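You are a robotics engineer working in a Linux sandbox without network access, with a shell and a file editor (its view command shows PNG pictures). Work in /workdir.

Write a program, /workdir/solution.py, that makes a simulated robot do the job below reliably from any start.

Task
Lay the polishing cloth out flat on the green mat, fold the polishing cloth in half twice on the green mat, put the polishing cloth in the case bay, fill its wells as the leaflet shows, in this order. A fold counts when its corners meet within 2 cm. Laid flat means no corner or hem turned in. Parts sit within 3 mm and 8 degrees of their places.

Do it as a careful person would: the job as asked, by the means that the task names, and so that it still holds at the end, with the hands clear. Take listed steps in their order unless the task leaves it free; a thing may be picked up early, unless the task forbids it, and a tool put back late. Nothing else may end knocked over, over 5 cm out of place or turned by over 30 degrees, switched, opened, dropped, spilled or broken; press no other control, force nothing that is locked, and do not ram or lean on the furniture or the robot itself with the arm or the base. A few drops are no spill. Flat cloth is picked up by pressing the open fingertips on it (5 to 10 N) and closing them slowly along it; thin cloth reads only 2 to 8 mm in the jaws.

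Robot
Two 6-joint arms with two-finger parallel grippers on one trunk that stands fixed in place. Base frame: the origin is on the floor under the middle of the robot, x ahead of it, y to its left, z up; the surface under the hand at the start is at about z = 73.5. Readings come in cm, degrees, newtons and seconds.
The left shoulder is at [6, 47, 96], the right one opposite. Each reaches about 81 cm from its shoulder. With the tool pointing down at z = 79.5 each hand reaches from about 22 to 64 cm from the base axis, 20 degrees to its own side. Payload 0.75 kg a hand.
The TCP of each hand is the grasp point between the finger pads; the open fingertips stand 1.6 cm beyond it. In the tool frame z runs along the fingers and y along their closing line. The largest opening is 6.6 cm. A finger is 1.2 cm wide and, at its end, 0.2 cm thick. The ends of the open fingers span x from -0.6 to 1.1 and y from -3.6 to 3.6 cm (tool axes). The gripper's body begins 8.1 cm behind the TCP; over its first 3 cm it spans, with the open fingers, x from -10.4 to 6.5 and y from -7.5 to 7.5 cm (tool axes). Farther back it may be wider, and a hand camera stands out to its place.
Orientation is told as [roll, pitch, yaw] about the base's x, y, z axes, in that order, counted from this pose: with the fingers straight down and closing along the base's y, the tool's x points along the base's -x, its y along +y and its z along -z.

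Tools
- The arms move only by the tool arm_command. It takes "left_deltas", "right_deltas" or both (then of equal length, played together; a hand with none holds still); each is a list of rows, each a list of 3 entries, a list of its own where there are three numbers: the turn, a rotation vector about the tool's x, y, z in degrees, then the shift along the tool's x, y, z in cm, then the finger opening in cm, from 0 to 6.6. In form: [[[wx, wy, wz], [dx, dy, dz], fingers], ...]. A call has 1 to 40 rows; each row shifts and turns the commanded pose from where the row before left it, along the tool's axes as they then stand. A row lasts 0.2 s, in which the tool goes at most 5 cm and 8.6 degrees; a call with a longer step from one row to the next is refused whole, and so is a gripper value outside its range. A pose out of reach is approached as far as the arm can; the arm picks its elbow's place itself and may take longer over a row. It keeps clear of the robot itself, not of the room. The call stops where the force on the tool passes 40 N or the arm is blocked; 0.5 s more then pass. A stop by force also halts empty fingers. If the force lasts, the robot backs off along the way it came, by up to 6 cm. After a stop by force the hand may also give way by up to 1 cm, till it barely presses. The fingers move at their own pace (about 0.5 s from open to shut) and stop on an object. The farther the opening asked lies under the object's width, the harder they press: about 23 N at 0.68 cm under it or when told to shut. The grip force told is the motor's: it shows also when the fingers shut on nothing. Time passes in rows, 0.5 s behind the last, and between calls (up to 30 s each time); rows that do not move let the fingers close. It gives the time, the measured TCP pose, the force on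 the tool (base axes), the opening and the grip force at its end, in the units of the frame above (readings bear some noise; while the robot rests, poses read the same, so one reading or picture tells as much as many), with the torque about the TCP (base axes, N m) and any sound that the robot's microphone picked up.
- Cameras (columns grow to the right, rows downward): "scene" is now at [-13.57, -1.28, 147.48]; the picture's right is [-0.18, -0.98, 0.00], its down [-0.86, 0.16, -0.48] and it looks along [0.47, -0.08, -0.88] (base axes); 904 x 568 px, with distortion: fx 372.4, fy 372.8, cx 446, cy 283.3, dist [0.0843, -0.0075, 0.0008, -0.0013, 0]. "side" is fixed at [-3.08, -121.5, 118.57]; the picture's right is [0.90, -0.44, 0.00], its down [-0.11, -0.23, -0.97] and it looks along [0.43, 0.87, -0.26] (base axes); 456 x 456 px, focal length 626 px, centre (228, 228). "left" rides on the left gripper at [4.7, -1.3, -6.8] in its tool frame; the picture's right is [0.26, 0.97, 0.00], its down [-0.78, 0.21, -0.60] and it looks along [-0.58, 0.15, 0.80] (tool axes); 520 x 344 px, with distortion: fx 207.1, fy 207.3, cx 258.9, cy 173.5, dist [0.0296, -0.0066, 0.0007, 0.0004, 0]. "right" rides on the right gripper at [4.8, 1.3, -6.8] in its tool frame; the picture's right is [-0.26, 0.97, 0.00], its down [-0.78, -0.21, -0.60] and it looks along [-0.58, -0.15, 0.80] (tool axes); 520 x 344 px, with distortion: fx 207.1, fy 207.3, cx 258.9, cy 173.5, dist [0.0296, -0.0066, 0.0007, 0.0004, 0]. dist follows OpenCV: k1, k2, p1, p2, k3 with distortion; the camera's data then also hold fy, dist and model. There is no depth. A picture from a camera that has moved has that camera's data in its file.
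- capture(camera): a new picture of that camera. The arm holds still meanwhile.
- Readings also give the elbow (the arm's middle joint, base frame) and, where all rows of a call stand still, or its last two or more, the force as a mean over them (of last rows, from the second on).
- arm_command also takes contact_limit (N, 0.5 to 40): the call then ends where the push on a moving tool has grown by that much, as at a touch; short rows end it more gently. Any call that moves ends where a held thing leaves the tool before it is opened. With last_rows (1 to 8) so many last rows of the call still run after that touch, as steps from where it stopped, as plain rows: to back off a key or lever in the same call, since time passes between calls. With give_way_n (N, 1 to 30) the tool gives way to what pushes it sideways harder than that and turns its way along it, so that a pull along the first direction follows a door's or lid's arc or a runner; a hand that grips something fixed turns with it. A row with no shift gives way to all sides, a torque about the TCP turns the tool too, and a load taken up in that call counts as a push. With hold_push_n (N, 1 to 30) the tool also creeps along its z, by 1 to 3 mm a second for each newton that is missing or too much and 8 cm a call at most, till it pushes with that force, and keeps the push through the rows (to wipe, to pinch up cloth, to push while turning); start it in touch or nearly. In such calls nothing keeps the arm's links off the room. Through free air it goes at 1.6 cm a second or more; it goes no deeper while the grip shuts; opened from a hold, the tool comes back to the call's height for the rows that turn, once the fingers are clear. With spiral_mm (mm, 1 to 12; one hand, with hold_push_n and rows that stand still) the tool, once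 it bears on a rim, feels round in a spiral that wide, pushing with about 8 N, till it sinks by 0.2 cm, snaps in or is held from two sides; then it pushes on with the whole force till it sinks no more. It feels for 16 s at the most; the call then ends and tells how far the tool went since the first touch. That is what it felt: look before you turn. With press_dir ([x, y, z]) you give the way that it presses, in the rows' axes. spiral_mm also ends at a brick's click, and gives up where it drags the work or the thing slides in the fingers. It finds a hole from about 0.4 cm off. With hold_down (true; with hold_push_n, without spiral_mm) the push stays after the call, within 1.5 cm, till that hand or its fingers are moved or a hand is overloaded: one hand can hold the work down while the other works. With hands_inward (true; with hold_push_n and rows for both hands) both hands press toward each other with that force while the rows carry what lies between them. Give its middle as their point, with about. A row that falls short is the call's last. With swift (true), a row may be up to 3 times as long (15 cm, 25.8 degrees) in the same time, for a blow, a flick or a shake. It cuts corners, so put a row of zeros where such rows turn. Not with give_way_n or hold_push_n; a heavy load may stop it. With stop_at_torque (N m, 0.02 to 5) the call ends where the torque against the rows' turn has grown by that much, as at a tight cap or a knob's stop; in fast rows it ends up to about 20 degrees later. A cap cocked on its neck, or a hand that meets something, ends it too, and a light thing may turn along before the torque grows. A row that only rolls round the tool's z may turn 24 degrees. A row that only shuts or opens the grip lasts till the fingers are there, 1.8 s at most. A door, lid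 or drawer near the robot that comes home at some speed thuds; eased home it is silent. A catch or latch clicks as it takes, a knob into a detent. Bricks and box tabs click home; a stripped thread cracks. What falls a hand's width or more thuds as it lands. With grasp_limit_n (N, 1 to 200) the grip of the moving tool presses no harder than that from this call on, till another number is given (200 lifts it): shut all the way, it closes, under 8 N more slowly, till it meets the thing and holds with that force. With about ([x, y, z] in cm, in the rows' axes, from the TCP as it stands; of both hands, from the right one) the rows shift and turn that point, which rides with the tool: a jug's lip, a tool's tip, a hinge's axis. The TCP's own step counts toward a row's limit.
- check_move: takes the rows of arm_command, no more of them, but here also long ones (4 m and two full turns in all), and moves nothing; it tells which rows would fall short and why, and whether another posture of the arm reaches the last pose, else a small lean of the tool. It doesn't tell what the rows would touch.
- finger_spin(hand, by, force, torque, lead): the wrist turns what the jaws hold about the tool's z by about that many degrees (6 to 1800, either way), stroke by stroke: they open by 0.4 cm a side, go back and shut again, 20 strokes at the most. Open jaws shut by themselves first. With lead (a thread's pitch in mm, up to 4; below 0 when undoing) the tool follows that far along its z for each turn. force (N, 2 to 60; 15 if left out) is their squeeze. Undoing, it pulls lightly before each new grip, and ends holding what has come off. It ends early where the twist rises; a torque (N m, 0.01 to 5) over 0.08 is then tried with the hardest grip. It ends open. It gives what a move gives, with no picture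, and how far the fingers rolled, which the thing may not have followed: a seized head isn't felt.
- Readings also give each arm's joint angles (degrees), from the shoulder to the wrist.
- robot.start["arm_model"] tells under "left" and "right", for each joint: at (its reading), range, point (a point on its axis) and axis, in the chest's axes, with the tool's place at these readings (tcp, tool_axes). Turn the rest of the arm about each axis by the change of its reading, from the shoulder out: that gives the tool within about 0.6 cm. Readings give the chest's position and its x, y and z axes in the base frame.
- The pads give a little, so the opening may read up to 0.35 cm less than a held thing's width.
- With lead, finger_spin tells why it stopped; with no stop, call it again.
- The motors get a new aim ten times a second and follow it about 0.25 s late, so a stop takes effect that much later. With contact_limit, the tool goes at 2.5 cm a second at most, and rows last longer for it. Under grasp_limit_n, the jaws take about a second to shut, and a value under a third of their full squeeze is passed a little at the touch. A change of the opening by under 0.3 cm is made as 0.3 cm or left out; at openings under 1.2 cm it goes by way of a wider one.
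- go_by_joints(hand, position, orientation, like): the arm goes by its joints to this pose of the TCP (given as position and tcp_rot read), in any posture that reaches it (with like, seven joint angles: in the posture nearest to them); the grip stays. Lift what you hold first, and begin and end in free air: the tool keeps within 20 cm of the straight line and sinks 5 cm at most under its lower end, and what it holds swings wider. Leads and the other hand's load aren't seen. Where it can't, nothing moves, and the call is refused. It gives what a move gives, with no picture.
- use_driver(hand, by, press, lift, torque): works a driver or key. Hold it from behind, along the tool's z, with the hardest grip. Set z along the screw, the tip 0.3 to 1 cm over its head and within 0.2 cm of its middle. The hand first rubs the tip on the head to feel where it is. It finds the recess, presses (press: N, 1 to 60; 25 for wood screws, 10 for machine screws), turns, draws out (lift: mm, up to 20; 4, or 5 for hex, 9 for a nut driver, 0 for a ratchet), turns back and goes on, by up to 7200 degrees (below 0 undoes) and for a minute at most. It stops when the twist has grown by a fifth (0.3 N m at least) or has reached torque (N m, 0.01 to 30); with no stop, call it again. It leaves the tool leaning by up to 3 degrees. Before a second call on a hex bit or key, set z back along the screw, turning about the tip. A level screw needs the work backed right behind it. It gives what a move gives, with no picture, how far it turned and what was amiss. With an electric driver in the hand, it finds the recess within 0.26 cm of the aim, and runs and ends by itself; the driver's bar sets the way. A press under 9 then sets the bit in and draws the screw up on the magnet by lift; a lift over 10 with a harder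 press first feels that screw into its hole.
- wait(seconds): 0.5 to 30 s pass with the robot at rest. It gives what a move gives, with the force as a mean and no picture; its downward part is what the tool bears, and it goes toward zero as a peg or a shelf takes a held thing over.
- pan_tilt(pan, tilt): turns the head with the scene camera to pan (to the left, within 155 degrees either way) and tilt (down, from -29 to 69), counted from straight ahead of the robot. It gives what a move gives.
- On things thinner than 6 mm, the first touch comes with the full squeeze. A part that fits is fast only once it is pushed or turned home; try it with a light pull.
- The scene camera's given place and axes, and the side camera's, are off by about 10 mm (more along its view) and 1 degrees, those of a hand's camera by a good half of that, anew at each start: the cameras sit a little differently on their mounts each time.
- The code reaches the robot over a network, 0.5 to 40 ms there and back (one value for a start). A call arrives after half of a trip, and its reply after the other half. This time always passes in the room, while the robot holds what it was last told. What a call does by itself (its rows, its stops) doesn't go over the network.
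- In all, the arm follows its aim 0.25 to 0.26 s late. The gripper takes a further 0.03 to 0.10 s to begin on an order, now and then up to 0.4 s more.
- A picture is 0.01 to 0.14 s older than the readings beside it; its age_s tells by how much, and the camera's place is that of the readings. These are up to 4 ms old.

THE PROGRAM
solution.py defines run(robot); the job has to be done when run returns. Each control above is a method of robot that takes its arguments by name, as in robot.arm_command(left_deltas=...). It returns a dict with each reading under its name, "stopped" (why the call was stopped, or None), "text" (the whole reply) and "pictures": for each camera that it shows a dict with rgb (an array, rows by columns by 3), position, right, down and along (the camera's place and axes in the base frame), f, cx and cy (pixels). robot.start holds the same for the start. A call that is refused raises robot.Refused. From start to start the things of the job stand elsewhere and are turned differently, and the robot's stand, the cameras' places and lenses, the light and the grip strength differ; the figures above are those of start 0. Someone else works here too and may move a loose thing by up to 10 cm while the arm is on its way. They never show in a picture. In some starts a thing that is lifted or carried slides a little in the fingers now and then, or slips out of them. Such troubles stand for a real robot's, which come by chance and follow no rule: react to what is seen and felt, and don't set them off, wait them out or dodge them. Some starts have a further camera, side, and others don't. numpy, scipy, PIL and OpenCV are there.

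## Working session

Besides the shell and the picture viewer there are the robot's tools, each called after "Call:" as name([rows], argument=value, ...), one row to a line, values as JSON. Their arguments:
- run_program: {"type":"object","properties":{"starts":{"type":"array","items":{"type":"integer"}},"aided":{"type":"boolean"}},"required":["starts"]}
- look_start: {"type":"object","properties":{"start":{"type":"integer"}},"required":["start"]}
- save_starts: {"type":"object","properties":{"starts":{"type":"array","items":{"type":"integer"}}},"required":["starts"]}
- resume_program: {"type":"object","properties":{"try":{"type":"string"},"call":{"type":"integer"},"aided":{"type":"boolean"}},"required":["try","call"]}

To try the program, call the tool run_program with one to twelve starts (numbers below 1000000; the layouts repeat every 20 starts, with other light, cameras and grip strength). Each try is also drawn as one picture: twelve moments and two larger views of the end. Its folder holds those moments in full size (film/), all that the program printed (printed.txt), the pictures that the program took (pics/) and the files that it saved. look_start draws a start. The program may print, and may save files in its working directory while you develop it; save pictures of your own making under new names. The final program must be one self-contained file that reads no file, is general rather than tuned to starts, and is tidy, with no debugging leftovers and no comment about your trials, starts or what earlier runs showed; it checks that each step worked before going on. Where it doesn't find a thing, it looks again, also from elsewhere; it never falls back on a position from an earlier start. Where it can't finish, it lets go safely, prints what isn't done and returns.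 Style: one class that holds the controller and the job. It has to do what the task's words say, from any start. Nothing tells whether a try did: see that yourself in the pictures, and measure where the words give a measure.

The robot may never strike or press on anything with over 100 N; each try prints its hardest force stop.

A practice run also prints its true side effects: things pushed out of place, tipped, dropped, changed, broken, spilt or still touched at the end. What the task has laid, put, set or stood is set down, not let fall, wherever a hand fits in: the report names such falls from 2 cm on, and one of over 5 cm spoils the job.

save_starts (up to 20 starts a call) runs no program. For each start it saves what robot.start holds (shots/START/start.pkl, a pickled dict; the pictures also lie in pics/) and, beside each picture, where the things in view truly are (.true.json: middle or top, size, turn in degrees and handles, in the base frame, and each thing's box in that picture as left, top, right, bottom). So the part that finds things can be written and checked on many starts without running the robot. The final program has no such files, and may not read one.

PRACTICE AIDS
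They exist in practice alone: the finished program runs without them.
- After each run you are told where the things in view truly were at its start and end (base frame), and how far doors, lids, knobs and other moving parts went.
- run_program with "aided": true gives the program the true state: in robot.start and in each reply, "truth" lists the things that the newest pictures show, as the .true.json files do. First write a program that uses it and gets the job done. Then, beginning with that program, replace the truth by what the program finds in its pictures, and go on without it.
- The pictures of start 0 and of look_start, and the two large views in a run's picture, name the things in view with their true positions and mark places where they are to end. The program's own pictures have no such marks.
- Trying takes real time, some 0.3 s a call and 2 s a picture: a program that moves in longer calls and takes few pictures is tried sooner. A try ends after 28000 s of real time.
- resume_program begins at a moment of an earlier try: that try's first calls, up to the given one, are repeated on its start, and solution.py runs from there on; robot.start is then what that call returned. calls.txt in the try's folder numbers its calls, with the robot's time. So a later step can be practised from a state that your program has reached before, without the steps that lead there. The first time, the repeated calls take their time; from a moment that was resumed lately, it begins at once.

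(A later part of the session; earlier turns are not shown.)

Call:
run_program(starts=[812,813,814,815,816,817,818,819,820,821,825,827], aided=true)

```text
start 812: the program ran to its end; ended at 489 s after 380 calls; force stops 2, the hardest at 40 N; side effects: none; picture: runs/121_start812/film.png
truly, at the start (base frame, cm): polishing cloth middle [50.8, 38.4, 75.1], its own corners [[52.9, 45.4, 74.0], [47.3, 39.9, 73.6], [49.0, 25.7, 73.8], [61.3, 42.4, 73.6]], 27% lying open; green mat top [51.0, 11.0, 73.7], turned -90.0 degrees; case bay top [56.5, -20.0, 73.9], turned -90.0 degrees; lens spray middle [41.3, -34.6, 77.9], turned -125.0 degrees; dust blower middle [42.2, -20.0, 77.9], turned -95.0 degrees; swab tube middle [50.9, -44.0, 77.3], turned -162.0 degrees; dusting brush middle [41.7, -12.5, 77.1], turned -78.0 degrees; grease pot middle [33.4, -24.7, 75.3], turned 11.0 degrees; colour filter middle [34.7, -33.0, 75.1], turned -140.0 degrees; colour filter middle [34.5, -16.0, 75.1], turned 169.0 degrees; optics care case middle [56.5, -25.0, 74.7], turned -90.0 degrees; narrow copper plate middle [37.0, -44.5, 74.9], turned -90.0 degrees; wide copper plate middle [37.0, -49.5, 74.9], turned -90.0 degrees; plate rest middle [37.0, -53.5, 74.1], turned 0.0 degrees; wide copper plate middle [37.0, -56.3, 74.9], turned -90.0 degrees
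truly, at the end (base frame, cm): polishing cloth middle [39.9, 13.4, 74.2], its own corners [[42.2, 31.2, 73.7], [28.4, 4.8, 74.6], [26.8, 1.9, 74.0], [36.6, 17.4, 73.8]], 45% lying open; green mat top [51.0, 11.0, 73.7], turned -90.0 degrees; case bay top [56.5, -20.0, 73.9], turned -90.0 degrees; lens spray middle [41.3, -34.6, 77.9], turned -125.0 degrees; dust blower middle [42.2, -20.0, 77.9], turned -95.0 degrees; swab tube middle [50.9, -44.0, 77.3], turned -162.0 degrees; dusting brush middle [41.7, -12.5, 77.1], turned -78.0 degrees; grease pot middle [33.4, -24.7, 75.3], turned 11.0 degrees; colour filter middle [34.7, -33.0, 75.1], turned -140.0 degrees; colour filter middle [34.5, -16.0, 75.1], turned 169.0 degrees; wide copper plate middle [37.0, -49.5, 74.9], turned -90.0 degrees; narrow copper plate middle [37.0, -44.5, 74.9], turned -90.0 degrees; wide copper plate middle [37.0, -56.3, 74.9], turned -90.0 degrees; plate rest middle [37.0, -53.5, 74.1], turned 0.0 degrees; narrow copper plate middle [37.0, -61.7, 74.9], turned -90.0 degrees; lower cell frame middle [47.0, -55.0, 74.1], turned -90.0 degrees

start 813: the program ran to its end; ended at 477 s after 376 calls; force stops 1, the hardest at 40 N; side effects: none; picture: runs/121_start813/film.png
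truly, at the start (base frame, cm): polishing cloth middle [50.3, 35.8, 75.2], its own corners [[53.8, 40.3, 74.3], [46.8, 37.6, 73.6], [42.0, 27.9, 73.8], [62.1, 34.9, 73.6]], 27% lying open; green mat top [51.0, 11.0, 73.7], turned -90.0 degrees; case bay top [56.5, -20.0, 73.9], turned -90.0 degrees; lens spray middle [37.1, -23.0, 77.9], turned 18.0 degrees; dust blower middle [42.6, -17.0, 77.9], turned 162.0 degrees; swab tube middle [53.9, -43.8, 77.3], turned -106.0 degrees; dusting brush middle [34.7, -36.2, 77.1], turned 60.0 degrees; grease pot middle [32.2, -12.0, 75.3], turned -5.0 degrees; colour filter middle [40.2, -37.9, 75.1], turned -55.0 degrees; colour filter middle [41.6, -10.9, 75.1], turned -88.0 degrees; optics care case middle [56.5, -25.0, 74.7], turned -90.0 degrees; narrow copper plate middle [37.0, -44.5, 74.9], turned -90.0 degrees; wide copper plate middle [37.0, -49.5, 74.9], turned -90.0 degrees
truly, at the end (base frame, cm): polishing cloth middle [40.0, 7.6, 74.1], its own corners [[44.6, -8.2, 74.0], [47.2, -6.7, 74.4], [47.9, 22.8, 74.0], [43.7, 20.9, 73.8]], 53% lying open; green mat top [51.0, 11.0, 73.7], turned -90.0 degrees; case bay top [56.5, -20.0, 73.9], turned -90.0 degrees; lens spray middle [37.1, -23.0, 77.9], turned 18.0 degrees; dust blower middle [42.6, -17.0, 77.9], turned 162.0 degrees; swab tube middle [53.9, -43.8, 77.3], turned -106.0 degrees; dusting brush middle [34.7, -36.2, 77.1], turned 60.0 degrees; grease pot middle [32.2, -12.0, 75.3], turned -5.0 degrees; colour filter middle [40.2, -37.9, 75.1], turned -55.0 degrees; colour filter middle [39.3, -9.3, 75.1], turned -98.0 degrees; wide copper plate middle [37.0, -49.5, 74.9], turned -90.0 degrees; narrow copper plate middle [37.0, -44.5, 74.9], turned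 -90.0 degrees; wide copper plate middle [37.0, -56.3, 74.9], turned -90.0 degrees; plate rest middle [37.0, -53.5, 74.1], turned 0.0 degrees; narrow copper plate middle [37.0, -61.7, 74.9], turned -90.0 degrees; lower cell frame middle [47.0, -55.0, 74.1], turned -90.0 degrees

start 814: the program ran to its end; ended at 516 s after 428 calls; force stops 2, the hardest at 40 N; side effects: none; picture: runs/121_start814/film.png
truly, at the start (base frame, cm): polishing cloth middle [50.5, 41.1, 75.2], its own corners [[55.3, 47.3, 74.3], [47.7, 43.9, 73.6], [41.7, 31.7, 73.8], [60.2, 39.8, 73.6]], 26% lying open; green mat top [46.0, 16.0, 73.7], turned -90.0 degrees; case bay top [51.5, -15.0, 73.9], turned -90.0 degrees; lens spray middle [36.8, -15.5, 77.9], turned 145.0 degrees; dust blower middle [30.0, -13.3, 77.9], turned 38.0 degrees; swab tube middle [35.0, -6.5, 77.3], turned -136.0 degrees; dusting brush middle [35.0, -24.1, 77.1], turned -80.0 degrees; grease pot middle [29.6, -20.7, 75.3], turned 160.0 degrees; colour filter middle [29.1, -28.4, 75.1], turned -61.0 degrees; colour filter middle [36.7, -32.0, 75.1], turned 147.0 degrees; optics care case middle [51.5, -20.0, 74.7], turned -90.0 degrees; narrow copper plate middle [32.0, -39.5, 74.9], turned -90.0 degrees
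truly, at the end (base frame, cm): polishing cloth middle [39.1, 18.0, 73.9], its own corners [[50.3, 32.6, 73.8], [53.4, 3.5, 73.8], [24.7, 3.7, 74.7], [24.5, 32.7, 73.7]], 97% lying open; green mat top [46.0, 16.0, 73.7], turned -90.0 degrees; case bay top [51.5, -15.0, 73.9], turned -90.0 degrees; lens spray middle [36.8, -15.5, 77.9], turned 145.0 degrees; dust blower middle [30.0, -13.3, 77.9], turned 38.0 degrees; swab tube middle [35.0, -6.5, 77.3], turned -136.0 degrees; dusting brush middle [35.0, -24.1, 77.1], turned -80.0 degrees; grease pot middle [29.6, -20.7, 75.3], turned 160.0 degrees; colour filter middle [29.1, -28.4, 75.1], turned -61.0 degrees; colour filter middle [36.7, -32.0, 75.1], turned 147.0 degrees; wide copper plate middle [32.0, -44.5, 74.9], turned -90.0 degrees; wide copper plate middle [32.0, -51.3, 74.9], turned -90.0 degrees; narrow copper plate middle [32.0, -39.5, 74.9], turned -90.0 degrees; plate rest middle [32.0, -48.5, 74.1], turned 0.0 degrees; narrow copper plate middle [32.0, -56.7, 74.9], turned -90.0 degrees; lower cell frame middle [42.0, -50.0, 74.1], turned -90.0 degrees

start 815: the program ran to its end; ended at 494 s after 401 calls; force stops 2, the hardest at 40 N; side effects: none; picture: runs/121_start815/film.png
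truly, at the start (base frame, cm): polishing cloth middle [54.4, 39.2, 75.1], its own corners [[57.9, 45.9, 74.3], [50.6, 40.5, 73.6], [47.6, 28.7, 73.8], [65.3, 40.9, 73.6]], 27% lying open; green mat top [51.0, 11.0, 73.7], turned -90.0 degrees; case bay top [56.5, -20.0, 73.9], turned -90.0 degrees; lens spray middle [41.5, -31.5, 77.9], turned 147.0 degrees; dust blower middle [34.7, -10.4, 77.9], turned 165.0 degrees; swab tube middle [37.0, -36.6, 77.3], turned 117.0 degrees; dusting brush middle [35.9, -29.3, 77.1], turned -44.0 degrees; grease pot middle [40.2, -17.7, 75.3], turned 22.0 degrees; colour filter middle [45.0, -45.2, 75.1], turned 88.0 degrees; colour filter middle [31.7, -20.9, 75.1], turned -53.0 degrees; optics care case middle [56.5, -25.0, 74.7], turned -90.0 degrees; narrow copper plate middle [37.0, -44.5, 74.9], turned -90.0 degrees; wide copper plate middle [37.0, -49.5, 74.9], turned -90.0 degrees; plate rest middle [37.0, -53.5, 74.1], turned 0.0 degrees; lower cell frame middle [47.0, -55.0, 74.1], turned -90.0 degrees; wide copper plate middle [37.0, -56.3, 74.9], turned -90.0 degrees
truly, at the end (base frame, cm): polishing cloth middle [46.6, 13.6, 73.9], its own corners [[61.0, 28.9, 74.3], [60.0, 0.7, 73.8], [32.2, -1.4, 74.5], [32.3, 27.5, 74.7]], 98% lying open; green mat top [51.0, 11.0, 73.7], turned -90.0 degrees; case bay top [56.5, -20.0, 73.9], turned -90.0 degrees; lens spray middle [41.5, -31.5, 77.9], turned 147.0 degrees; dust blower middle [34.7, -10.4, 77.9], turned 165.0 degrees; swab tube middle [37.0, -36.6, 77.3], turned 117.0 degrees; dusting brush middle [35.9, -29.3, 77.1], turned -44.0 degrees; grease pot middle [40.2, -17.7, 75.3], turned 22.0 degrees; colour filter middle [45.0, -45.2, 75.1], turned 88.0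 degrees; colour filter middle [31.7, -20.9, 75.1], turned -53.0 degrees; wide copper plate middle [37.0, -49.5, 74.9], turned -90.0 degrees; narrow copper plate middle [37.0, -44.5, 74.9], turned -90.0 degrees; wide copper plate middle [37.0, -56.3, 74.9], turned -90.0 degrees; plate rest middle [37.0, -53.5, 74.1], turned 0.0 degrees; narrow copper plate middle [37.0, -61.7, 74.9], turned -90.0 degrees; lower cell frame middle [47.0, -55.0, 74.1], turned -90.0 degrees

start 816: the program ran to its end; ended at 574 s after 465 calls; force stops 0; side effects: none; picture: runs/121_start816/film.png
truly, at the start (base frame, cm): polishing cloth middle [53.9, 31.5, 75.1], its own corners [[58.1, 37.3, 74.4], [50.8, 34.1, 73.6], [44.5, 22.0, 73.8], [65.3, 31.5, 73.6]], 29% lying open; green mat top [51.0, 6.0, 73.7], turned -90.0 degrees; case bay top [56.5, -25.0, 73.9], turned -90.0 degrees; lens spray middle [40.6, -23.8, 77.9], turned 167.0 degrees; dust blower middle [41.1, -33.0, 77.9], turned -13.0 degrees; swab tube middle [41.8, -40.3, 77.3], turned -88.0 degrees; dusting brush middle [33.5, -26.9, 77.1], turned 90.0 degrees; grease pot middle [31.8, -33.6, 75.3], turned 25.0 degrees; colour filter middle [59.1, -48.8, 75.1], turned -75.0 degrees; colour filter middle [41.4, -15.6, 75.1], turned 53.0 degrees; optics care case middle [56.5, -30.0, 74.7], turned -90.0 degrees; narrow copper plate middle [37.0, -49.5, 74.9], turned -90.0 degrees
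truly, at the end (base frame, cm): polishing cloth middle [46.7, 6.8, 73.8], its own corners [[32.6, 22.2, 73.8], [31.6, -7.2, 73.8], [61.1, -8.0, 73.8], [62.0, 20.9, 74.3]], 99% lying open; green mat top [51.0, 6.0, 73.7], turned -90.0 degrees; case bay top [56.5, -25.0, 73.9], turned -90.0 degrees; lens spray middle [40.6, -23.8, 77.9], turned 167.0 degrees; dust blower middle [41.1, -33.0, 77.9], turned -13.0 degrees; swab tube middle [41.8, -40.3, 77.3], turned -88.0 degrees; dusting brush middle [33.5, -26.9, 77.1], turned 90.0 degrees; grease pot middle [31.8, -33.6, 75.3], turned 25.0 degrees; colour filter middle [59.1, -48.8, 75.1], turned -75.0 degrees; colour filter middle [41.4, -15.6, 75.1], turned 53.0 degrees; narrow copper plate middle [37.0, -49.5, 74.9], turned -90.0 degrees; wide copper plate middle [37.0, -54.5, 74.9], turned -90.0 degrees; wide copper plate middle [37.0, -61.3, 74.9], turned -90.0 degrees; plate rest middle [37.0, -58.5, 74.1], turned 0.0 degrees; narrow copper plate middle [37.0, -66.7, 74.9], turned -90.0 degrees; lower cell frame middle [47.0, -60.0, 74.1], turned -90.0 degrees

start 817: the program ran to its end; ended at 528 s after 391 calls; force stops 2, the hardest at 40 N; side effects: none; picture: runs/121_start817/film.png
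truly, at the start (base frame, cm): polishing cloth middle [44.2, 39.7, 74.5], its own corners [[40.0, 45.6, 63.8], [41.1, 39.7, 73.6], [39.2, 27.4, 73.6], [52.0, 40.5, 73.6]], 22% lying open; green mat top [46.0, 6.0, 73.7], turned -90.0 degrees; case bay top [51.5, -25.0, 73.9], turned -90.0 degrees; lens spray middle [26.7, -16.2, 77.9], turned -145.0 degrees; dust blower middle [31.6, -36.1, 77.9], turned 172.0 degrees; swab tube middle [31.1, -28.8, 77.3], turned 33.0 degrees; dusting brush middle [38.8, -39.2, 77.1], turned -89.0 degrees; grease pot middle [33.9, -17.9, 75.3], turned -84.0 degrees; colour filter middle [27.8, -42.2, 75.1], turned -81.0 degrees; colour filter middle [36.6, -24.0, 75.1], turned -114.0 degrees; optics care case middle [51.5, -30.0, 74.7], turned -90.0 degrees; narrow copper plate middle [32.0, -49.5, 74.9], turned -90.0 degrees; leaflet middle [76.0, -25.0, 86.8], turned -89.0 degrees; wide copper plate middle [32.0, -54.5, 74.9], turned -90.0 degrees
truly, at the end (base frame, cm): polishing cloth middle [44.9, 3.8, 74.0], its own corners [[57.8, 15.4, 74.1], [58.1, -6.6, 74.9], [33.8, -13.2, 74.4], [28.6, 10.3, 73.8]], 80% lying open; green mat top [46.0, 6.0, 73.7], turned -90.0 degrees; case bay top [51.5, -25.0, 73.9], turned -90.0 degrees; lens spray middle [26.7, -16.2, 77.9], turned -145.0 degrees; dust blower middle [31.6, -36.1, 77.9], turned 172.0 degrees; swab tube middle [31.1, -28.8, 77.3], turned 33.0 degrees; dusting brush middle [38.8, -39.2, 77.1], turned -89.0 degrees; grease pot middle [33.9, -17.9, 75.3], turned -84.0 degrees; colour filter middle [27.8, -42.2, 75.1], turned -81.0 degrees; colour filter middle [36.6, -24.0, 75.1], turned -114.0 degrees; narrow copper plate middle [32.0, -49.5, 74.9], turned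 -90.0 degrees; wide copper plate middle [32.0, -54.5, 74.9], turned -90.0 degrees; plate rest middle [32.0, -58.5, 74.1], turned 0.0 degrees; wide copper plate middle [32.0, -61.3, 74.9], turned -90.0 degrees; narrow copper plate middle [32.0, -66.7, 74.9], turned -90.0 degrees; lower cell frame middle [42.0, -60.0, 74.1], turned -90.0 degrees

start 818: the program ran to its end; ended at 561 s after 438 calls; force stops 0; side effects: none; picture: runs/121_start818/film.png
truly, at the start (base frame, cm): polishing cloth middle [54.7, 29.1, 75.2], its own corners [[58.4, 35.3, 74.8], [51.5, 30.9, 73.6], [46.8, 17.5, 73.8], [65.4, 31.6, 73.6]], 29% lying open; green mat top [51.0, 1.0, 73.7], turned -90.0 degrees; case bay top [56.5, -30.0, 73.9], turned -90.0 degrees; lens spray middle [42.5, -37.4, 77.9], turned -29.0 degrees; dust blower middle [39.7, -30.0, 77.9], turned 77.0 degrees; swab tube middle [30.9, -32.7, 77.3], turned 176.0 degrees; dusting brush middle [33.3, -27.3, 77.1], turned 138.0 degrees; grease pot middle [33.4, -38.2, 75.3], turned -158.0 degrees; colour filter middle [34.6, -45.6, 75.1], turned -137.0 degrees; colour filter middle [37.0, -22.0, 75.1], turned 104.0 degrees; optics care case middle [56.5, -35.0, 74.7], turned -90.0 degrees; narrow copper plate middle [37.0, -54.5, 74.9], turned -90.0 degrees; wide copper plate middle [37.0, -59.5, 74.9], turned -90.0 degrees; plate rest middle [37.0, -63.5, 74.1], turned 0.0 degrees
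truly, at the end (base frame, cm): polishing cloth middle [46.6, 0.9, 73.9], its own corners [[31.9, 15.3, 73.7], [32.9, -14.3, 73.9], [62.0, -13.2, 74.7], [60.2, 15.7, 73.8]], 96% lying open; green mat top [51.0, 1.0, 73.7], turned -90.0 degrees; case bay top [56.5, -30.0, 73.9], turned -90.0 degrees; lens spray middle [42.5, -37.4, 77.9], turned -29.0 degrees; dust blower middle [39.7, -30.0, 77.9], turned 77.0 degrees; swab tube middle [30.9, -32.7, 77.3], turned 176.0 degrees; dusting brush middle [33.3, -27.3, 77.1], turned 138.0 degrees; grease pot middle [33.4, -38.2, 75.3], turned -158.0 degrees; colour filter middle [34.6, -45.6, 75.1], turned -137.0 degrees; colour filter middle [37.0, -22.0, 75.1], turned 104.0 degrees; narrow copper plate middle [37.0, -54.5, 74.9], turned -90.0 degrees; wide copper plate middle [37.0, -59.5, 74.9], turned -90.0 degrees; plate rest middle [37.0, -63.5, 74.1], turned 0.0 degrees; wide copper plate middle [37.0, -66.3, 74.9], turned -90.0 degrees; narrow copper plate middle [37.0, -71.7, 74.9], turned -90.0 degrees; lower cell frame middle [47.0, -65.0, 74.1], turned -90.0 degrees

start 819: the program ran to its end; ended at 524 s after 405 calls; force stops 2, the hardest at 40 N; side effects: none; picture: runs/121_start819/film.png
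truly, at the start (base frame, cm): polishing cloth middle [54.1, 36.4, 74.0], its own corners [[49.9, 42.3, 64.3], [50.6, 35.6, 73.6], [52.3, 21.6, 73.6], [65.8, 40.3, 70.2]], 29% lying open; green mat top [51.0, 1.0, 73.7], turned -90.0 degrees; case bay top [56.5, -30.0, 73.9], turned -90.0 degrees; lens spray middle [33.3, -28.9, 77.9], turned -7.0 degrees; dust blower middle [39.3, -36.7, 77.9], turned -105.0 degrees; swab tube middle [30.3, -50.6, 77.3], turned -45.0 degrees; dusting brush middle [41.6, -29.7, 77.1], turned -76.0 degrees; grease pot middle [38.9, -44.9, 75.3], turned -172.0 degrees; colour filter middle [31.4, -34.9, 75.1], turned -80.0 degrees; colour filter middle [37.0, -22.0, 75.1], turned 81.0 degrees; optics care case middle [56.5, -35.0, 74.7], turned -90.0 degrees; narrow copper plate middle [37.0, -54.5, 74.9], turned -90.0 degrees; wide copper plate middle [37.0, -59.5, 74.9], turned -90.0 degrees
truly, at the end (base frame, cm): polishing cloth middle [46.8, 1.4, 73.8], its own corners [[32.5, 16.1, 74.4], [32.5, -13.2, 73.8], [61.7, -13.2, 74.4], [61.6, 15.9, 73.8]], 97% lying open; green mat top [51.0, 1.0, 73.7], turned -90.0 degrees; case bay top [56.5, -30.0, 73.9], turned -90.0 degrees; lens spray middle [33.3, -28.9, 77.9], turned -7.0 degrees; dust blower middle [39.3, -36.7, 77.9], turned -105.0 degrees; swab tube middle [30.3, -50.6, 77.3], turned -45.0 degrees; dusting brush middle [41.6, -29.7, 77.1], turned -76.0 degrees; grease pot middle [38.9, -44.9, 75.3], turned -172.0 degrees; colour filter middle [31.4, -34.9, 75.1], turned -80.0 degrees; colour filter middle [37.0, -22.0, 75.1], turned 81.0 degrees; narrow copper plate middle [37.0, -54.5, 74.9], turned -90.0 degrees; wide copper plate middle [37.0, -59.5, 74.9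], turned -90.0 degrees; plate rest middle [37.0, -63.5, 74.1], turned 0.0 degrees; wide copper plate middle [37.0, -66.3, 74.9], turned -90.0 degrees; narrow copper plate middle [37.0, -71.7, 74.9], turned -90.0 degrees; lower cell frame middle [47.0, -65.0, 74.1], turned -90.0 degrees

start 820: the program ran to its end; ended at 559 s after 437 calls; force stops 2, the hardest at 40 N; side effects: none; picture: runs/121_start820/film.png
truly, at the start (base frame, cm): polishing cloth middle [51.6, 38.3, 74.9], its own corners [[55.9, 45.3, 72.0], [48.5, 39.8, 73.6], [42.4, 30.1, 73.6], [62.6, 35.7, 73.6]], 27% lying open; green mat top [51.0, 6.0, 73.7], turned -90.0 degrees; case bay top [56.5, -25.0, 73.9], turned -90.0 degrees; lens spray middle [32.7, -27.9, 77.9], turned 76.0 degrees; dust blower middle [41.3, -27.1, 77.9], turned -83.0 degrees; swab tube middle [33.2, -17.2, 77.3], turned -169.0 degrees; dusting brush middle [42.0, -33.3, 77.1], turned -109.0 degrees; grease pot middle [41.3, -20.6, 75.3], turned 159.0 degrees; colour filter middle [36.6, -38.0, 75.1], turned -121.0 degrees; colour filter middle [49.3, -49.5, 75.1], turned 172.0 degrees; optics care case middle [56.5, -30.0, 74.7], turned -90.0 degrees; narrow copper plate middle [37.0, -49.5, 74.9], turned -90.0 degrees; wide copper plate middle [37.0, -54.5, 74.9], turned -90.0 degrees
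truly, at the end (base frame, cm): polishing cloth middle [46.4, 6.8, 73.9], its own corners [[32.4, 21.9, 73.8], [31.5, -7.4, 73.7], [60.6, -8.7, 74.5], [61.7, 20.5, 73.9]], 99% lying open; green mat top [51.0, 6.0, 73.7], turned -90.0 degrees; case bay top [56.5, -25.0, 73.9], turned -90.0 degrees; lens spray middle [32.7, -27.9, 77.9], turned 76.0 degrees; dust blower middle [41.3, -27.1, 77.9], turned -83.0 degrees; swab tube middle [33.2, -17.2, 77.3], turned -169.0 degrees; dusting brush middle [42.0, -33.3, 77.1], turned -109.0 degrees; grease pot middle [41.3, -20.6, 75.3], turned 159.0 degrees; colour filter middle [36.6, -38.0, 75.1], turned -121.0 degrees; colour filter middle [49.3, -49.5, 75.1], turned 172.0 degrees; narrow copper plate middle [37.0, -49.5, 74.9], turned -90.0 degrees; wide copper plate middle [37.0, -54.5, 74.9], turned -90.0 degrees; plate rest middle [37.0, -58.5, 74.1], turned 0.0 degrees; wide copper plate middle [37.0, -61.3, 74.9], turned -90.0 degrees; narrow copper plate middle [37.0, -66.7, 74.9], turned -90.0 degrees; lower cell frame middle [47.0, -60.0, 74.1], turned -90.0 degrees

start 821: the program ran to its end; ended at 489 s after 381 calls; force stops 0; side effects: none; picture: runs/121_start821/film.png
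truly, at the start (base frame, cm): polishing cloth middle [57.3, 41.9, 75.0], its own corners [[62.3, 47.9, 74.1], [54.1, 44.9, 73.6], [45.7, 33.3, 74.2], [68.7, 41.2, 73.6]], 32% lying open; green mat top [51.0, 16.0, 73.7], turned -90.0 degrees; case bay top [56.5, -15.0, 73.9], turned -90.0 degrees; lens spray middle [42.1, -30.5, 77.9], turned -99.0 degrees; dust blower middle [40.8, -15.4, 77.9], turned -153.0 degrees; swab tube middle [33.8, -9.8, 77.3], turned 54.0 degrees; dusting brush middle [32.0, -18.3, 77.1], turned -76.0 degrees; grease pot middle [38.0, -21.5, 75.3], turned -94.0 degrees; colour filter middle [40.7, -8.1, 75.1], turned 174.0 degrees; colour filter middle [35.4, -27.6, 75.1], turned -119.0 degrees; optics care case middle [56.5, -20.0, 74.7], turned -90.0 degrees; narrow copper plate middle [37.0, -39.5, 74.9], turned -90.0 degrees; wide copper plate middle [37.0, -44.5, 74.9], turned -90.0 degrees
truly, at the end (base frame, cm): polishing cloth middle [40.1, 15.1, 73.6], its own corners [[53.6, 30.9, 74.5], [54.6, 1.8, 73.9], [27.4, -0.9, 72.4], [27.1, 28.4, 70.0]], 92% lying open; green mat top [51.0, 16.0, 73.7], turned -90.0 degrees; case bay top [56.5, -15.0, 73.9], turned -90.0 degrees; lens spray middle [42.1, -30.5, 77.9], turned -99.0 degrees; dust blower middle [40.8, -15.4, 77.9], turned -153.0 degrees; swab tube middle [33.8, -9.8, 77.3], turned 54.0 degrees; dusting brush middle [32.0, -18.3, 77.1], turned -76.0 degrees; grease pot middle [38.0, -21.5, 75.3], turned -94.0 degrees; colour filter middle [40.7, -8.1, 75.1], turned 174.0 degrees; colour filter middle [35.4, -27.6, 75.1], turned -119.0 degrees; wide copper plate middle [37.0, -44.5, 74.9], turned -90.0 degrees; wide copper plate middle [37.0, -51.3, 74.9], turned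 -90.0 degrees; plate rest middle [37.0, -48.5, 74.1], turned 0.0 degrees; narrow copper plate middle [37.0, -39.5, 74.9], turned -90.0 degrees; narrow copper plate middle [37.0, -56.7, 74.9], turned -90.0 degrees; lower cell frame middle [47.0, -50.0, 74.1], turned -90.0 degrees

start 825: the program ran to its end; ended at 478 s after 372 calls; force stops 2, the hardest at 40 N; side effects: none; picture: runs/121_start825/film.png
truly, at the start (base frame, cm): polishing cloth middle [56.5, 47.8, 74.9], its own corners [[56.3, 56.7, 71.7], [51.7, 49.4, 73.6], [50.8, 36.8, 73.6], [62.8, 47.9, 73.6]], 28% lying open; green mat top [56.0, 16.0, 73.7], turned -90.0 degrees; case bay top [61.5, -15.0, 73.9], turned -90.0 degrees; lens spray middle [44.5, -11.1, 77.9], turned 142.0 degrees; dust blower middle [38.8, -13.1, 77.9], turned -10.0 degrees; swab tube middle [43.3, -22.1, 77.3], turned 38.0 degrees; dusting brush middle [48.4, -39.2, 77.1], turned 141.0 degrees; grease pot middle [37.8, -19.6, 75.3], turned -93.0 degrees; colour filter middle [46.4, -27.6, 75.1], turned 33.0 degrees; colour filter middle [37.2, -29.1, 75.1], turned -14.0 degrees; narrow copper plate middle [42.0, -39.5, 74.9], turned -90.0 degrees; optics care case middle [61.5, -20.0, 74.7], turned -90.0 degrees; wide copper plate middle [42.0, -44.5, 74.9], turned -90.0 degrees
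truly, at the end (base frame, cm): polishing cloth middle [43.4, 15.0, 73.3], its own corners [[58.0, 0.5, 73.8], [33.5, 0.3, 69.5], [32.1, 29.0, 68.3], [56.1, 29.6, 75.0]], 85% lying open; green mat top [56.0, 16.0, 73.7], turned -90.0 degrees; case bay top [61.5, -15.0, 73.9], turned -90.0 degrees; lens spray middle [44.5, -11.1, 77.9], turned 142.0 degrees; dust blower middle [38.8, -13.1, 77.9], turned -10.0 degrees; swab tube middle [43.3, -22.1, 77.3], turned 38.0 degrees; dusting brush middle [48.4, -39.2, 77.1], turned 141.0 degrees; grease pot middle [37.8, -19.6, 75.3], turned -93.0 degrees; colour filter middle [46.4, -27.6, 75.1], turned 33.0 degrees; colour filter middle [37.2, -29.1, 75.1], turned -14.0 degrees; wide copper plate middle [42.0, -51.3, 74.9], turned -90.0 degrees; wide copper plate middle [42.0, -44.5, 74.9], turned -90.0 degrees; plate rest middle [42.0, -48.5, 74.1], turned 0.0 degrees; narrow copper plate middle [42.0, -56.7, 74.9], turned -90.0 degrees; narrow copper plate middle [42.0, -39.5, 74.9], turned -90.0 degrees; lower cell frame middle [52.0, -50.0, 74.1], turned -90.0 degrees

start 827: the program ran to its end; ended at 496 s after 403 calls; force stops 0; side effects: none; picture: runs/121_start827/film.png
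truly, at the start (base frame, cm): polishing cloth middle [44.8, 22.6, 75.2], its own corners [[48.9, 28.4, 74.7], [41.8, 24.7, 73.6], [36.3, 14.6, 73.8], [55.6, 21.6, 73.6]], 25% lying open; green mat top [51.0, -4.0, 73.7], turned -90.0 degrees; case bay top [56.5, -35.0, 73.9], turned -90.0 degrees; lens spray middle [33.5, -46.0, 77.9], turned -143.0 degrees; dust blower middle [41.6, -35.1, 77.9], turned -109.0 degrees; swab tube middle [30.6, -26.1, 77.3], turned -20.0 degrees; dusting brush middle [32.9, -50.8, 77.1], turned 14.0 degrees; grease pot middle [36.7, -27.6, 75.3], turned 53.0 degrees; colour filter middle [40.0, -41.1, 75.1], turned -78.0 degrees; colour filter middle [34.5, -39.5, 75.1], turned -114.0 degrees; optics care case middle [56.5, -40.0, 74.7], turned -90.0 degrees; narrow copper plate middle [37.0, -59.5, 74.9], turned -90.0 degrees
truly, at the end (base frame, cm): polishing cloth middle [50.0, -5.3, 73.8], its own corners [[64.9, 9.6, 73.9], [65.0, -20.1, 73.8], [35.6, -19.8, 74.1], [36.2, 8.4, 75.6]], 100% lying open; green mat top [51.0, -4.0, 73.7], turned -90.0 degrees; case bay top [56.5, -35.0, 73.9], turned -90.0 degrees; lens spray middle [33.5, -46.0, 77.9], turned -143.0 degrees; dust blower middle [41.6, -35.1, 77.9], turned -109.0 degrees; swab tube middle [30.6, -26.1, 77.3], turned -20.0 degrees; dusting brush middle [32.9, -50.8, 77.1], turned 14.0 degrees; grease pot middle [36.7, -27.6, 75.3], turned 53.0 degrees; colour filter middle [40.0, -41.1, 75.1], turned -78.0 degrees; colour filter middle [34.5, -39.5, 75.1], turned -114.0 degrees; narrow copper plate middle [37.0, -59.5, 74.9], turned -90.0 degrees; wide copper plate middle [37.0, -64.5, 74.9], turned -90.0 degrees; plate rest middle [37.0, -68.5, 74.1], turned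 0.0 degrees; wide copper plate middle [37.0, -71.3, 74.9], turned -90.0 degrees; narrow copper plate middle [37.0, -76.7, 74.9], turned -90.0 degrees
```

```bash
cd /workdir && cat > rr.sh <<'E'
for r in runs/$1_*; do echo "${r#*start}: $(grep -a -E '^(\[[0-9]+\] )?R |Traceback|^fold1 gaps' $r/log.txt | grep -a -v '^R gaps' | sed 's/^\[[0-9]*\] //; s/^R //; s/ t=[0-9.]*//; s/lnrf.*//; s/true foot.*//; s/square at.*/sq/; s/^fold1 gaps/g/; s/ from \[.*//; s/lay_strip_anew/ANEW/; s/fold_once/F1/; s/fold_again/F2/; s/stow_cloth/stow/; s/^stands.*//' | grep -a -v '^p \|^$' | tr '\n' '|' | cut -c1-${2:-1500})"; echo; done
E
chmod +x rr.sh; ./rr.sh 121
```

```text
812: draw|A@96/28.5|spread|flat@127 a863 |F1 True 0.26/0.27 a441 [15.3 30. ]  @160 #4|g 0.7 0.2|bare 1.40|F2 False 0.15/0.00 a412 [16.1 29.1]  @216 #5|ANEW True 0.17/0.19 a428 [15.2 30. ]  @250 #6|g 0.9 1.3|ANEW True 0.22/0.29 a403 [14.8 29.6]  @285 #7|g 1.0 1.1|unfold-strip|A@327/29.2|draw|A@437/40.3|draw|timeout|

813: draw|A@97/28.7|spread|pull|flat@157 a870 |F1 True 0.07/0.24 a381 [20.6 27.5]  @195 #5|g 2.8 22.1|in bay: area 381|draw|B@277/29.9|pull|pull|B@378/28.6|pull|back|flat@433 a885 |F1 True 0.21/0.21 a446 [15.6 30.9]  @472 #14|g 3.0 4.6|timeout|

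814: draw|A@109/28.9|pull|pull|back|pull|flat@223 a848 |F1 True 0.22/0.26 a444 [15.1 30.3]  @258 #7|g 0.9 0.5|bare 1.20|F2 False 0.19/0.00 a405 [15.8 28.1]  @299 #8|ANEW True 0.26/0.19 a424 [15. 30.]  @337 #9|g 0.8 0.9|ANEW True 0.22/0.26 a416 [14.9 30.1]  @372 #10|g 1.7 0.9|unfold-strip|A@428/29.8|pull|B@508/27.7|timeout|

815: draw|A@99/27.7|spread|pull|pull|pull|flat@212 a853 |F1 True 0.26/0.20 a441 [15.  30.1]  @247 #7|g 0.3 0.2|bare 1.10|F2 False 0.24/0.18 a375 [16.4 26.7]  @292 #8|ANEW True 0.15/0.15 a422 [15.2 29.8]  @334 #9|g 0.8 1.5|ANEW True 0.18/0.22 a400 [14.7 29.8]  @369 #10|g 0.2 1.5|unfold-strip|A@459/26.9|pull|timeout|

816: draw|A@96/29.1|spread|flat@126 a875 |F1 True 0.28 a448 [15.  31.2]  @175 #4|g 0.8 2.1|ANEW True 0.20/0.15 a444 [15.4 31.6]  @210 #5|g 3.1 3.3|ANEW True 0.15/0.20 a440 [15.4 31.6]  @244 #6|g 3.4 3.7|unfold-strip|A@300/29.1|pull|flat@333 a887 |F1 True 0.23/0.25 a453 [15.2 30.7]  @367 #9|g 1.2 0.9|bare 0.85|bare 1.90|F2 False 0.25/0.25 a398 [16.1 27. ]  @427 #10|ANEW True 0.23/0.17 a427 [15.3 29.9]  @465 #11|g 1.2 0.7|ANEW True 0.20/0.17 a417 [15.1 29.9]  @500 #12|g 1.8 0.7|unfold-strip|A@564/29.6|timeout|

817: draw|draw|A@135(b)/35.0|B@180/25.3|A@236/40.4|A@281/29.0|draw|A@369/40.1|B@420/28.4|A@462/25.2|A@518(b)/24.0|timeout|

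818: draw|A@94/28.0|spread|pull|flat@152 a866 |F1 True 0.22/0.22 a447 [15.3 30.2]  @185 #5|g 0.9 0.4|bare 1.15|F2 False 0.18/0.00 a404 [15.4 27.5]  @230 #6|ANEW True 0.15/0.15 a427 [15.2 29.8]  @265 #7|g 1.2 1.7|ANEW True 0.18/0.22 a426 [16.  29.8]  @300 #8|g 1.8 2.6|unfold-strip|A@356/29.2|pull|flat@386 a867 |F1 True 0.30/0.22 a410 [14.3 30.9]  @418 #11|g 1.8 2.2|ANEW True 0.18/0.18 a393 [14.3 29.4]  @453 #12|g 1.0 1.9|ANEW True 0.18/0.18 a388 [14.4 29.5]  @487 #13|g 1.0 1.5|unfold-strip|A@551/29.7|timeout|

819: draw|A@92/28.5|spread|flat@125 a862 |F1 True 0.26/0.23 a444 [15.2 30.2]  @162 #4|g 1.0 0.2|bare 3.00|F2 False 0.18/0.24 a395 [16.4 26.8]  @212 #5|ANEW True 0.15/0.16 a428 [15.2 30.1]  @248 #6|g 0.8 2.7|ANEW True 0.24/0.23 a423 [15.2 29.9]  @281 #7|g 1.0 2.4|unfold-strip|A@341/29.8|flat@347 a864 |F1 True 0.27/0.27 a427 [15.  30.6]  @382 #9|g 0.9 0.4|ANEW True 0.20/0.20 a421 [15.  30.3]  @416 #10|g 0.4 0.7|ANEW True 0.26/0.20 a394 [14.9 29.5]  @450 #11|g 1.5 0.7|unfold-strip|A@514/29.7|timeout|

820: draw|A@97/28.4|spread|flat@129 a874 |F1 True 0.22/0.24 a446 [15.1 30.2]  @163 #4|g 0.7 0.3|bare 1.40|F2 False 0.17/0.00 a416 [15.9 29.1]  @211 #5|ANEW True 0.19/0.17 a435 [15.6 30. ]  @246 #6|g 0.8 2.3|ANEW True 0.17/0.24 a417 [15.2 30. ]  @282 #7|g 1.2 2.5|unfold-strip|A@342/29.7|pull|flat@373 a885 |F1 True 0.89/0.24 a421 [14.8 30.9]  @407 #10|g 1.9 3.6|ANEW True 0.24/0.17 a416 [14.4 30.5]  @448 #11|g 1.6 1.1|ANEW True 0.41/0.19 a409 [14.9 29.9]  @482 #12|g 0.6 1.1|unfold-strip|A@549/30.0|timeout|

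821: draw|A@99/27.8|spread|pull|pull|pull|back|flat@249 a861 |F1 True 0.27/0.22 a444 [15.1 30.5]  @285 #8|g 1.1 0.6|bare 1.70|F2 False 0.27/0.27 a390 [15.7 27.3]  @336 #9|ANEW True 0.16/0.24 a427 [15.3 29.6]  @375 #10|g 0.8 1.6|ANEW True 0.24/0.19 a409 [15.  29.7]  @410 #11|g 1.3 0.6|unfold-strip|A@480/29.9|timeout|

825: draw|draw|A@172/32.6|spread|pull|pull|B@283/28.5|pull|B@359/29.0|pull|draw|B@471/28.8|timeout|

827: draw|A@97/26.4|spread|pull|B@198/28.6|pull|flat@226 a877 |F1 True 0.22/0.22 a447 [15.4 30.5]  @261 #7|g 0.7 0.3|bare 0.60|bare 1.55|F2 False 0.06/0.25 a409 [16.4 28. ]  @327 #8|ANEW True 0.15/0.19 a427 [15.1 30.1]  @364 #9|g 0.7 1.0|ANEW False - a428 [15.1 30.1]  @365 #10|g 0.7 1.0|unfold-strip|A@430/29.4|pull|pull|timeout|
```

```bash
cd /workdir && ls src tmp | head -80 && wc -l src/*.py && cat src/90_job.py
```

```text
src:
00_head.py
10_arms.py
20_cams.py
30_cloth_sight.py
40_cloth_hand.py
45_flat.py
50_fold.py
60_parts_sight.py
70_parts.py
90_job.py

tmp:
50_fold_sweep.py
a.py
all.py
b.py
b1.py
b2.py
b3.py
b4.py
b4.txt
b5.py
b6.py
b7.py
bd.py
bl.py
c.png
c0.py
cu2.py
ds.py
ds2.py
e.png
e.py
e1.py
e113.py
e2.py
e3.py
ed.py
exp8.py
exp_c.py
exp_cyc.py
exp_d.py
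exp_e.py
exp_f.py
exp_f2.py
exp_fold.py
exp_full.py
exp_g.py
exp_gather.py
exp_h.py
exp_i.py
exp_j.py
exp_k.py
exp_l.py
exp_m.py
exp_re.py
exp_v2.py
feas.py
h.png
ih.py
k.py
l.txt
layouts.pkl
m.png
m0.png
m1.png
m2.png
mk.py
mk2.py
mock
off.py
p1.py
p2.py
p3.py
p4.py
parts.py
prof.py
prof2.py
r1.py
   175 src/00_head.py
   279 src/10_arms.py
   244 src/20_cams.py
   140 src/30_cloth_sight.py
   199 src/40_cloth_hand.py
   357 src/45_flat.py
   309 src/50_fold.py
   316 src/60_parts_sight.py
   184 src/70_parts.py
   113 src/90_job.py
  2316 total

    # ---------------------------------------------------------------- the job

    def is_strip(self, sight):
        """Whether the once folded cloth has the outline that it has where its corners meet."""
        width, length = sight["sides"]
        return (428 < sight["area"] < 456 + 4 * self.lenience and width < 15.75 + self.lenience / 4
                and 29 < length < 30.95 + self.lenience / 10
                and max(corner["angle"] for corner in self.square_corners(sight)) < 104 + 2 * self.lenience)

    def is_square(self, sight):
        """Whether the twice folded cloth lies on the mat with the outline that it has where its corners meet."""
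        return (abs(sight["area"] - 227) < 16 + 3 * self.lenience and sight["sides"][1] < 16.2 + self.lenience / 4
                and self.overhang(sight) < 2)

    def is_in_bay(self, sight):
        if self.overhang(sight) < 2 or not self.survey():
            return False
        local = (sight["outline"] - self.bay()) @ self.case_axes
        self.trace("R in bay: area %.0f from %s to %s" % (sight["area"], local.min(0)[:2], local.max(0)[:2]), [])
        return sight["area"] > 120 and np.percentile(np.abs(local[:, :2]).max(1), 90) < 10.4

    def corners_meet(self):
        """Whether a close look into the bay shows one square corner at the cloth's open end, and no layer set back."""
        point = self.in_case(0, 4, FLOOR_Z + 16)
        axes = self.leaning("right", point, 60)
        if axes is None:
            return False
        self.approach({"right": (point, axes)}, OPEN)
        camera = self.look("right")
        outline = self.cloth_outline(camera, self.bay(), FLOOR_Z + 0.4)
        if outline is None:
            return False
        sight = self.sight_of(outline)
        corner = self.box_corner(sight, 45)
        step = self.layer_step(camera, sight["outline"], 90 + wrap(heading(sight["box"][1] - sight["box"][0]), 90))
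        self.trace("R neat? step %.2f angle %.0f blunt %.1f sides %s" % (step, corner["angle"], corner["blunt"], np.round(sight["sides"], 1)), [])
        self.last_camera = camera
        return step < 0.85 and corner["angle"] < 98 and corner["blunt"] < 0.8 and sight["sides"][1] < 16.5

    def attempt(self, step, *arguments):
        """Do one step with the cloth, lay down what is still held and look at the outcome."""
        step(*arguments)
        self.put_down()
        return self.see_cloth()

    def fold_and_stow(self, sight):
        """Go on from the flat cloth for as long as each step comes out right; gives the last sight of it."""
        self.fold_heading, steps = -90, []
        sight = self.attempt(self.fold_once, sight)
        while sight and self.is_doubled(sight) and len(steps) < 12:
            step = self.fold_again if self.is_strip(sight) else self.lay_strip_anew
            if steps[-2:] == [step, step]:
                break
            steps.append(step)
            sight = self.attempt(step, sight)
        for bite in (2.0, 2.4, 2.8):
            if sight and self.is_square(sight):
                sight = self.attempt(self.stow_cloth, sight, bite)
        return sight

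    def do_cloth(self):
        """Lay the cloth flat, fold it twice and stow it; a fold that is amiss is opened and made anew."""
        sight = None
        for count in range(ROUNDS):
            self.lenience = min(count // 2, 3)
            sight = self.lay_flat(self.unfold(sight) if sight else 0)
            self.done = STEPS[:1] if sight else []
            sight = sight and self.fold_and_stow(sight)
            if sight is None:
                return False
            if self.is_in_bay(sight):
                self.done.append(STEPS[2])
                if self.corners_meet():
                    self.done.append(STEPS[1])
                    break
        return STEPS[2] in self.done

    def fill_well(self, name):
        """Take a part to its well and see that it stands in it; what goes wrong is tried again."""
        home, crooked = None, None
        for _ in range(6):
            if not (self.survey(crooked=crooked) and (name in self.places or self.look_round(name))):
                continue
            home = self.places[name][0] if home is None else home
            try:
                if self.take_part(name) and self.insert_part(name):
                    self.seated.append(name)
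                    if not self.stands_crooked(name):
                        return True
                    crooked = self.seated.pop()
            finally:
                if self.held:
                    self.stand_back(name, home)
        return False

    def work(self):
        """Do the steps in their order, up to the first one that cannot be done."""
        self.park()
        if self.calibrate_head() and all(map(self.calibrate_arm, HANDS)) and self.survey() and self.do_cloth():
            self.done += ["seat the " + name for name in takewhile(self.fill_well, PARTS)]

    def run(self):
        """Do the job; however it ends, let go, draw the hands back and tell what is not done."""
        try:
            self.work()
        except self.robot.Refused as refusal:
            print("The robot refused a call:", refusal)
        finally:
            self.put_down()
            self.park()
            missing = [step for step in STEPS if step not in self.done]
            print("Not done: " + "; ".join(missing) if missing else "All steps are done.")
```

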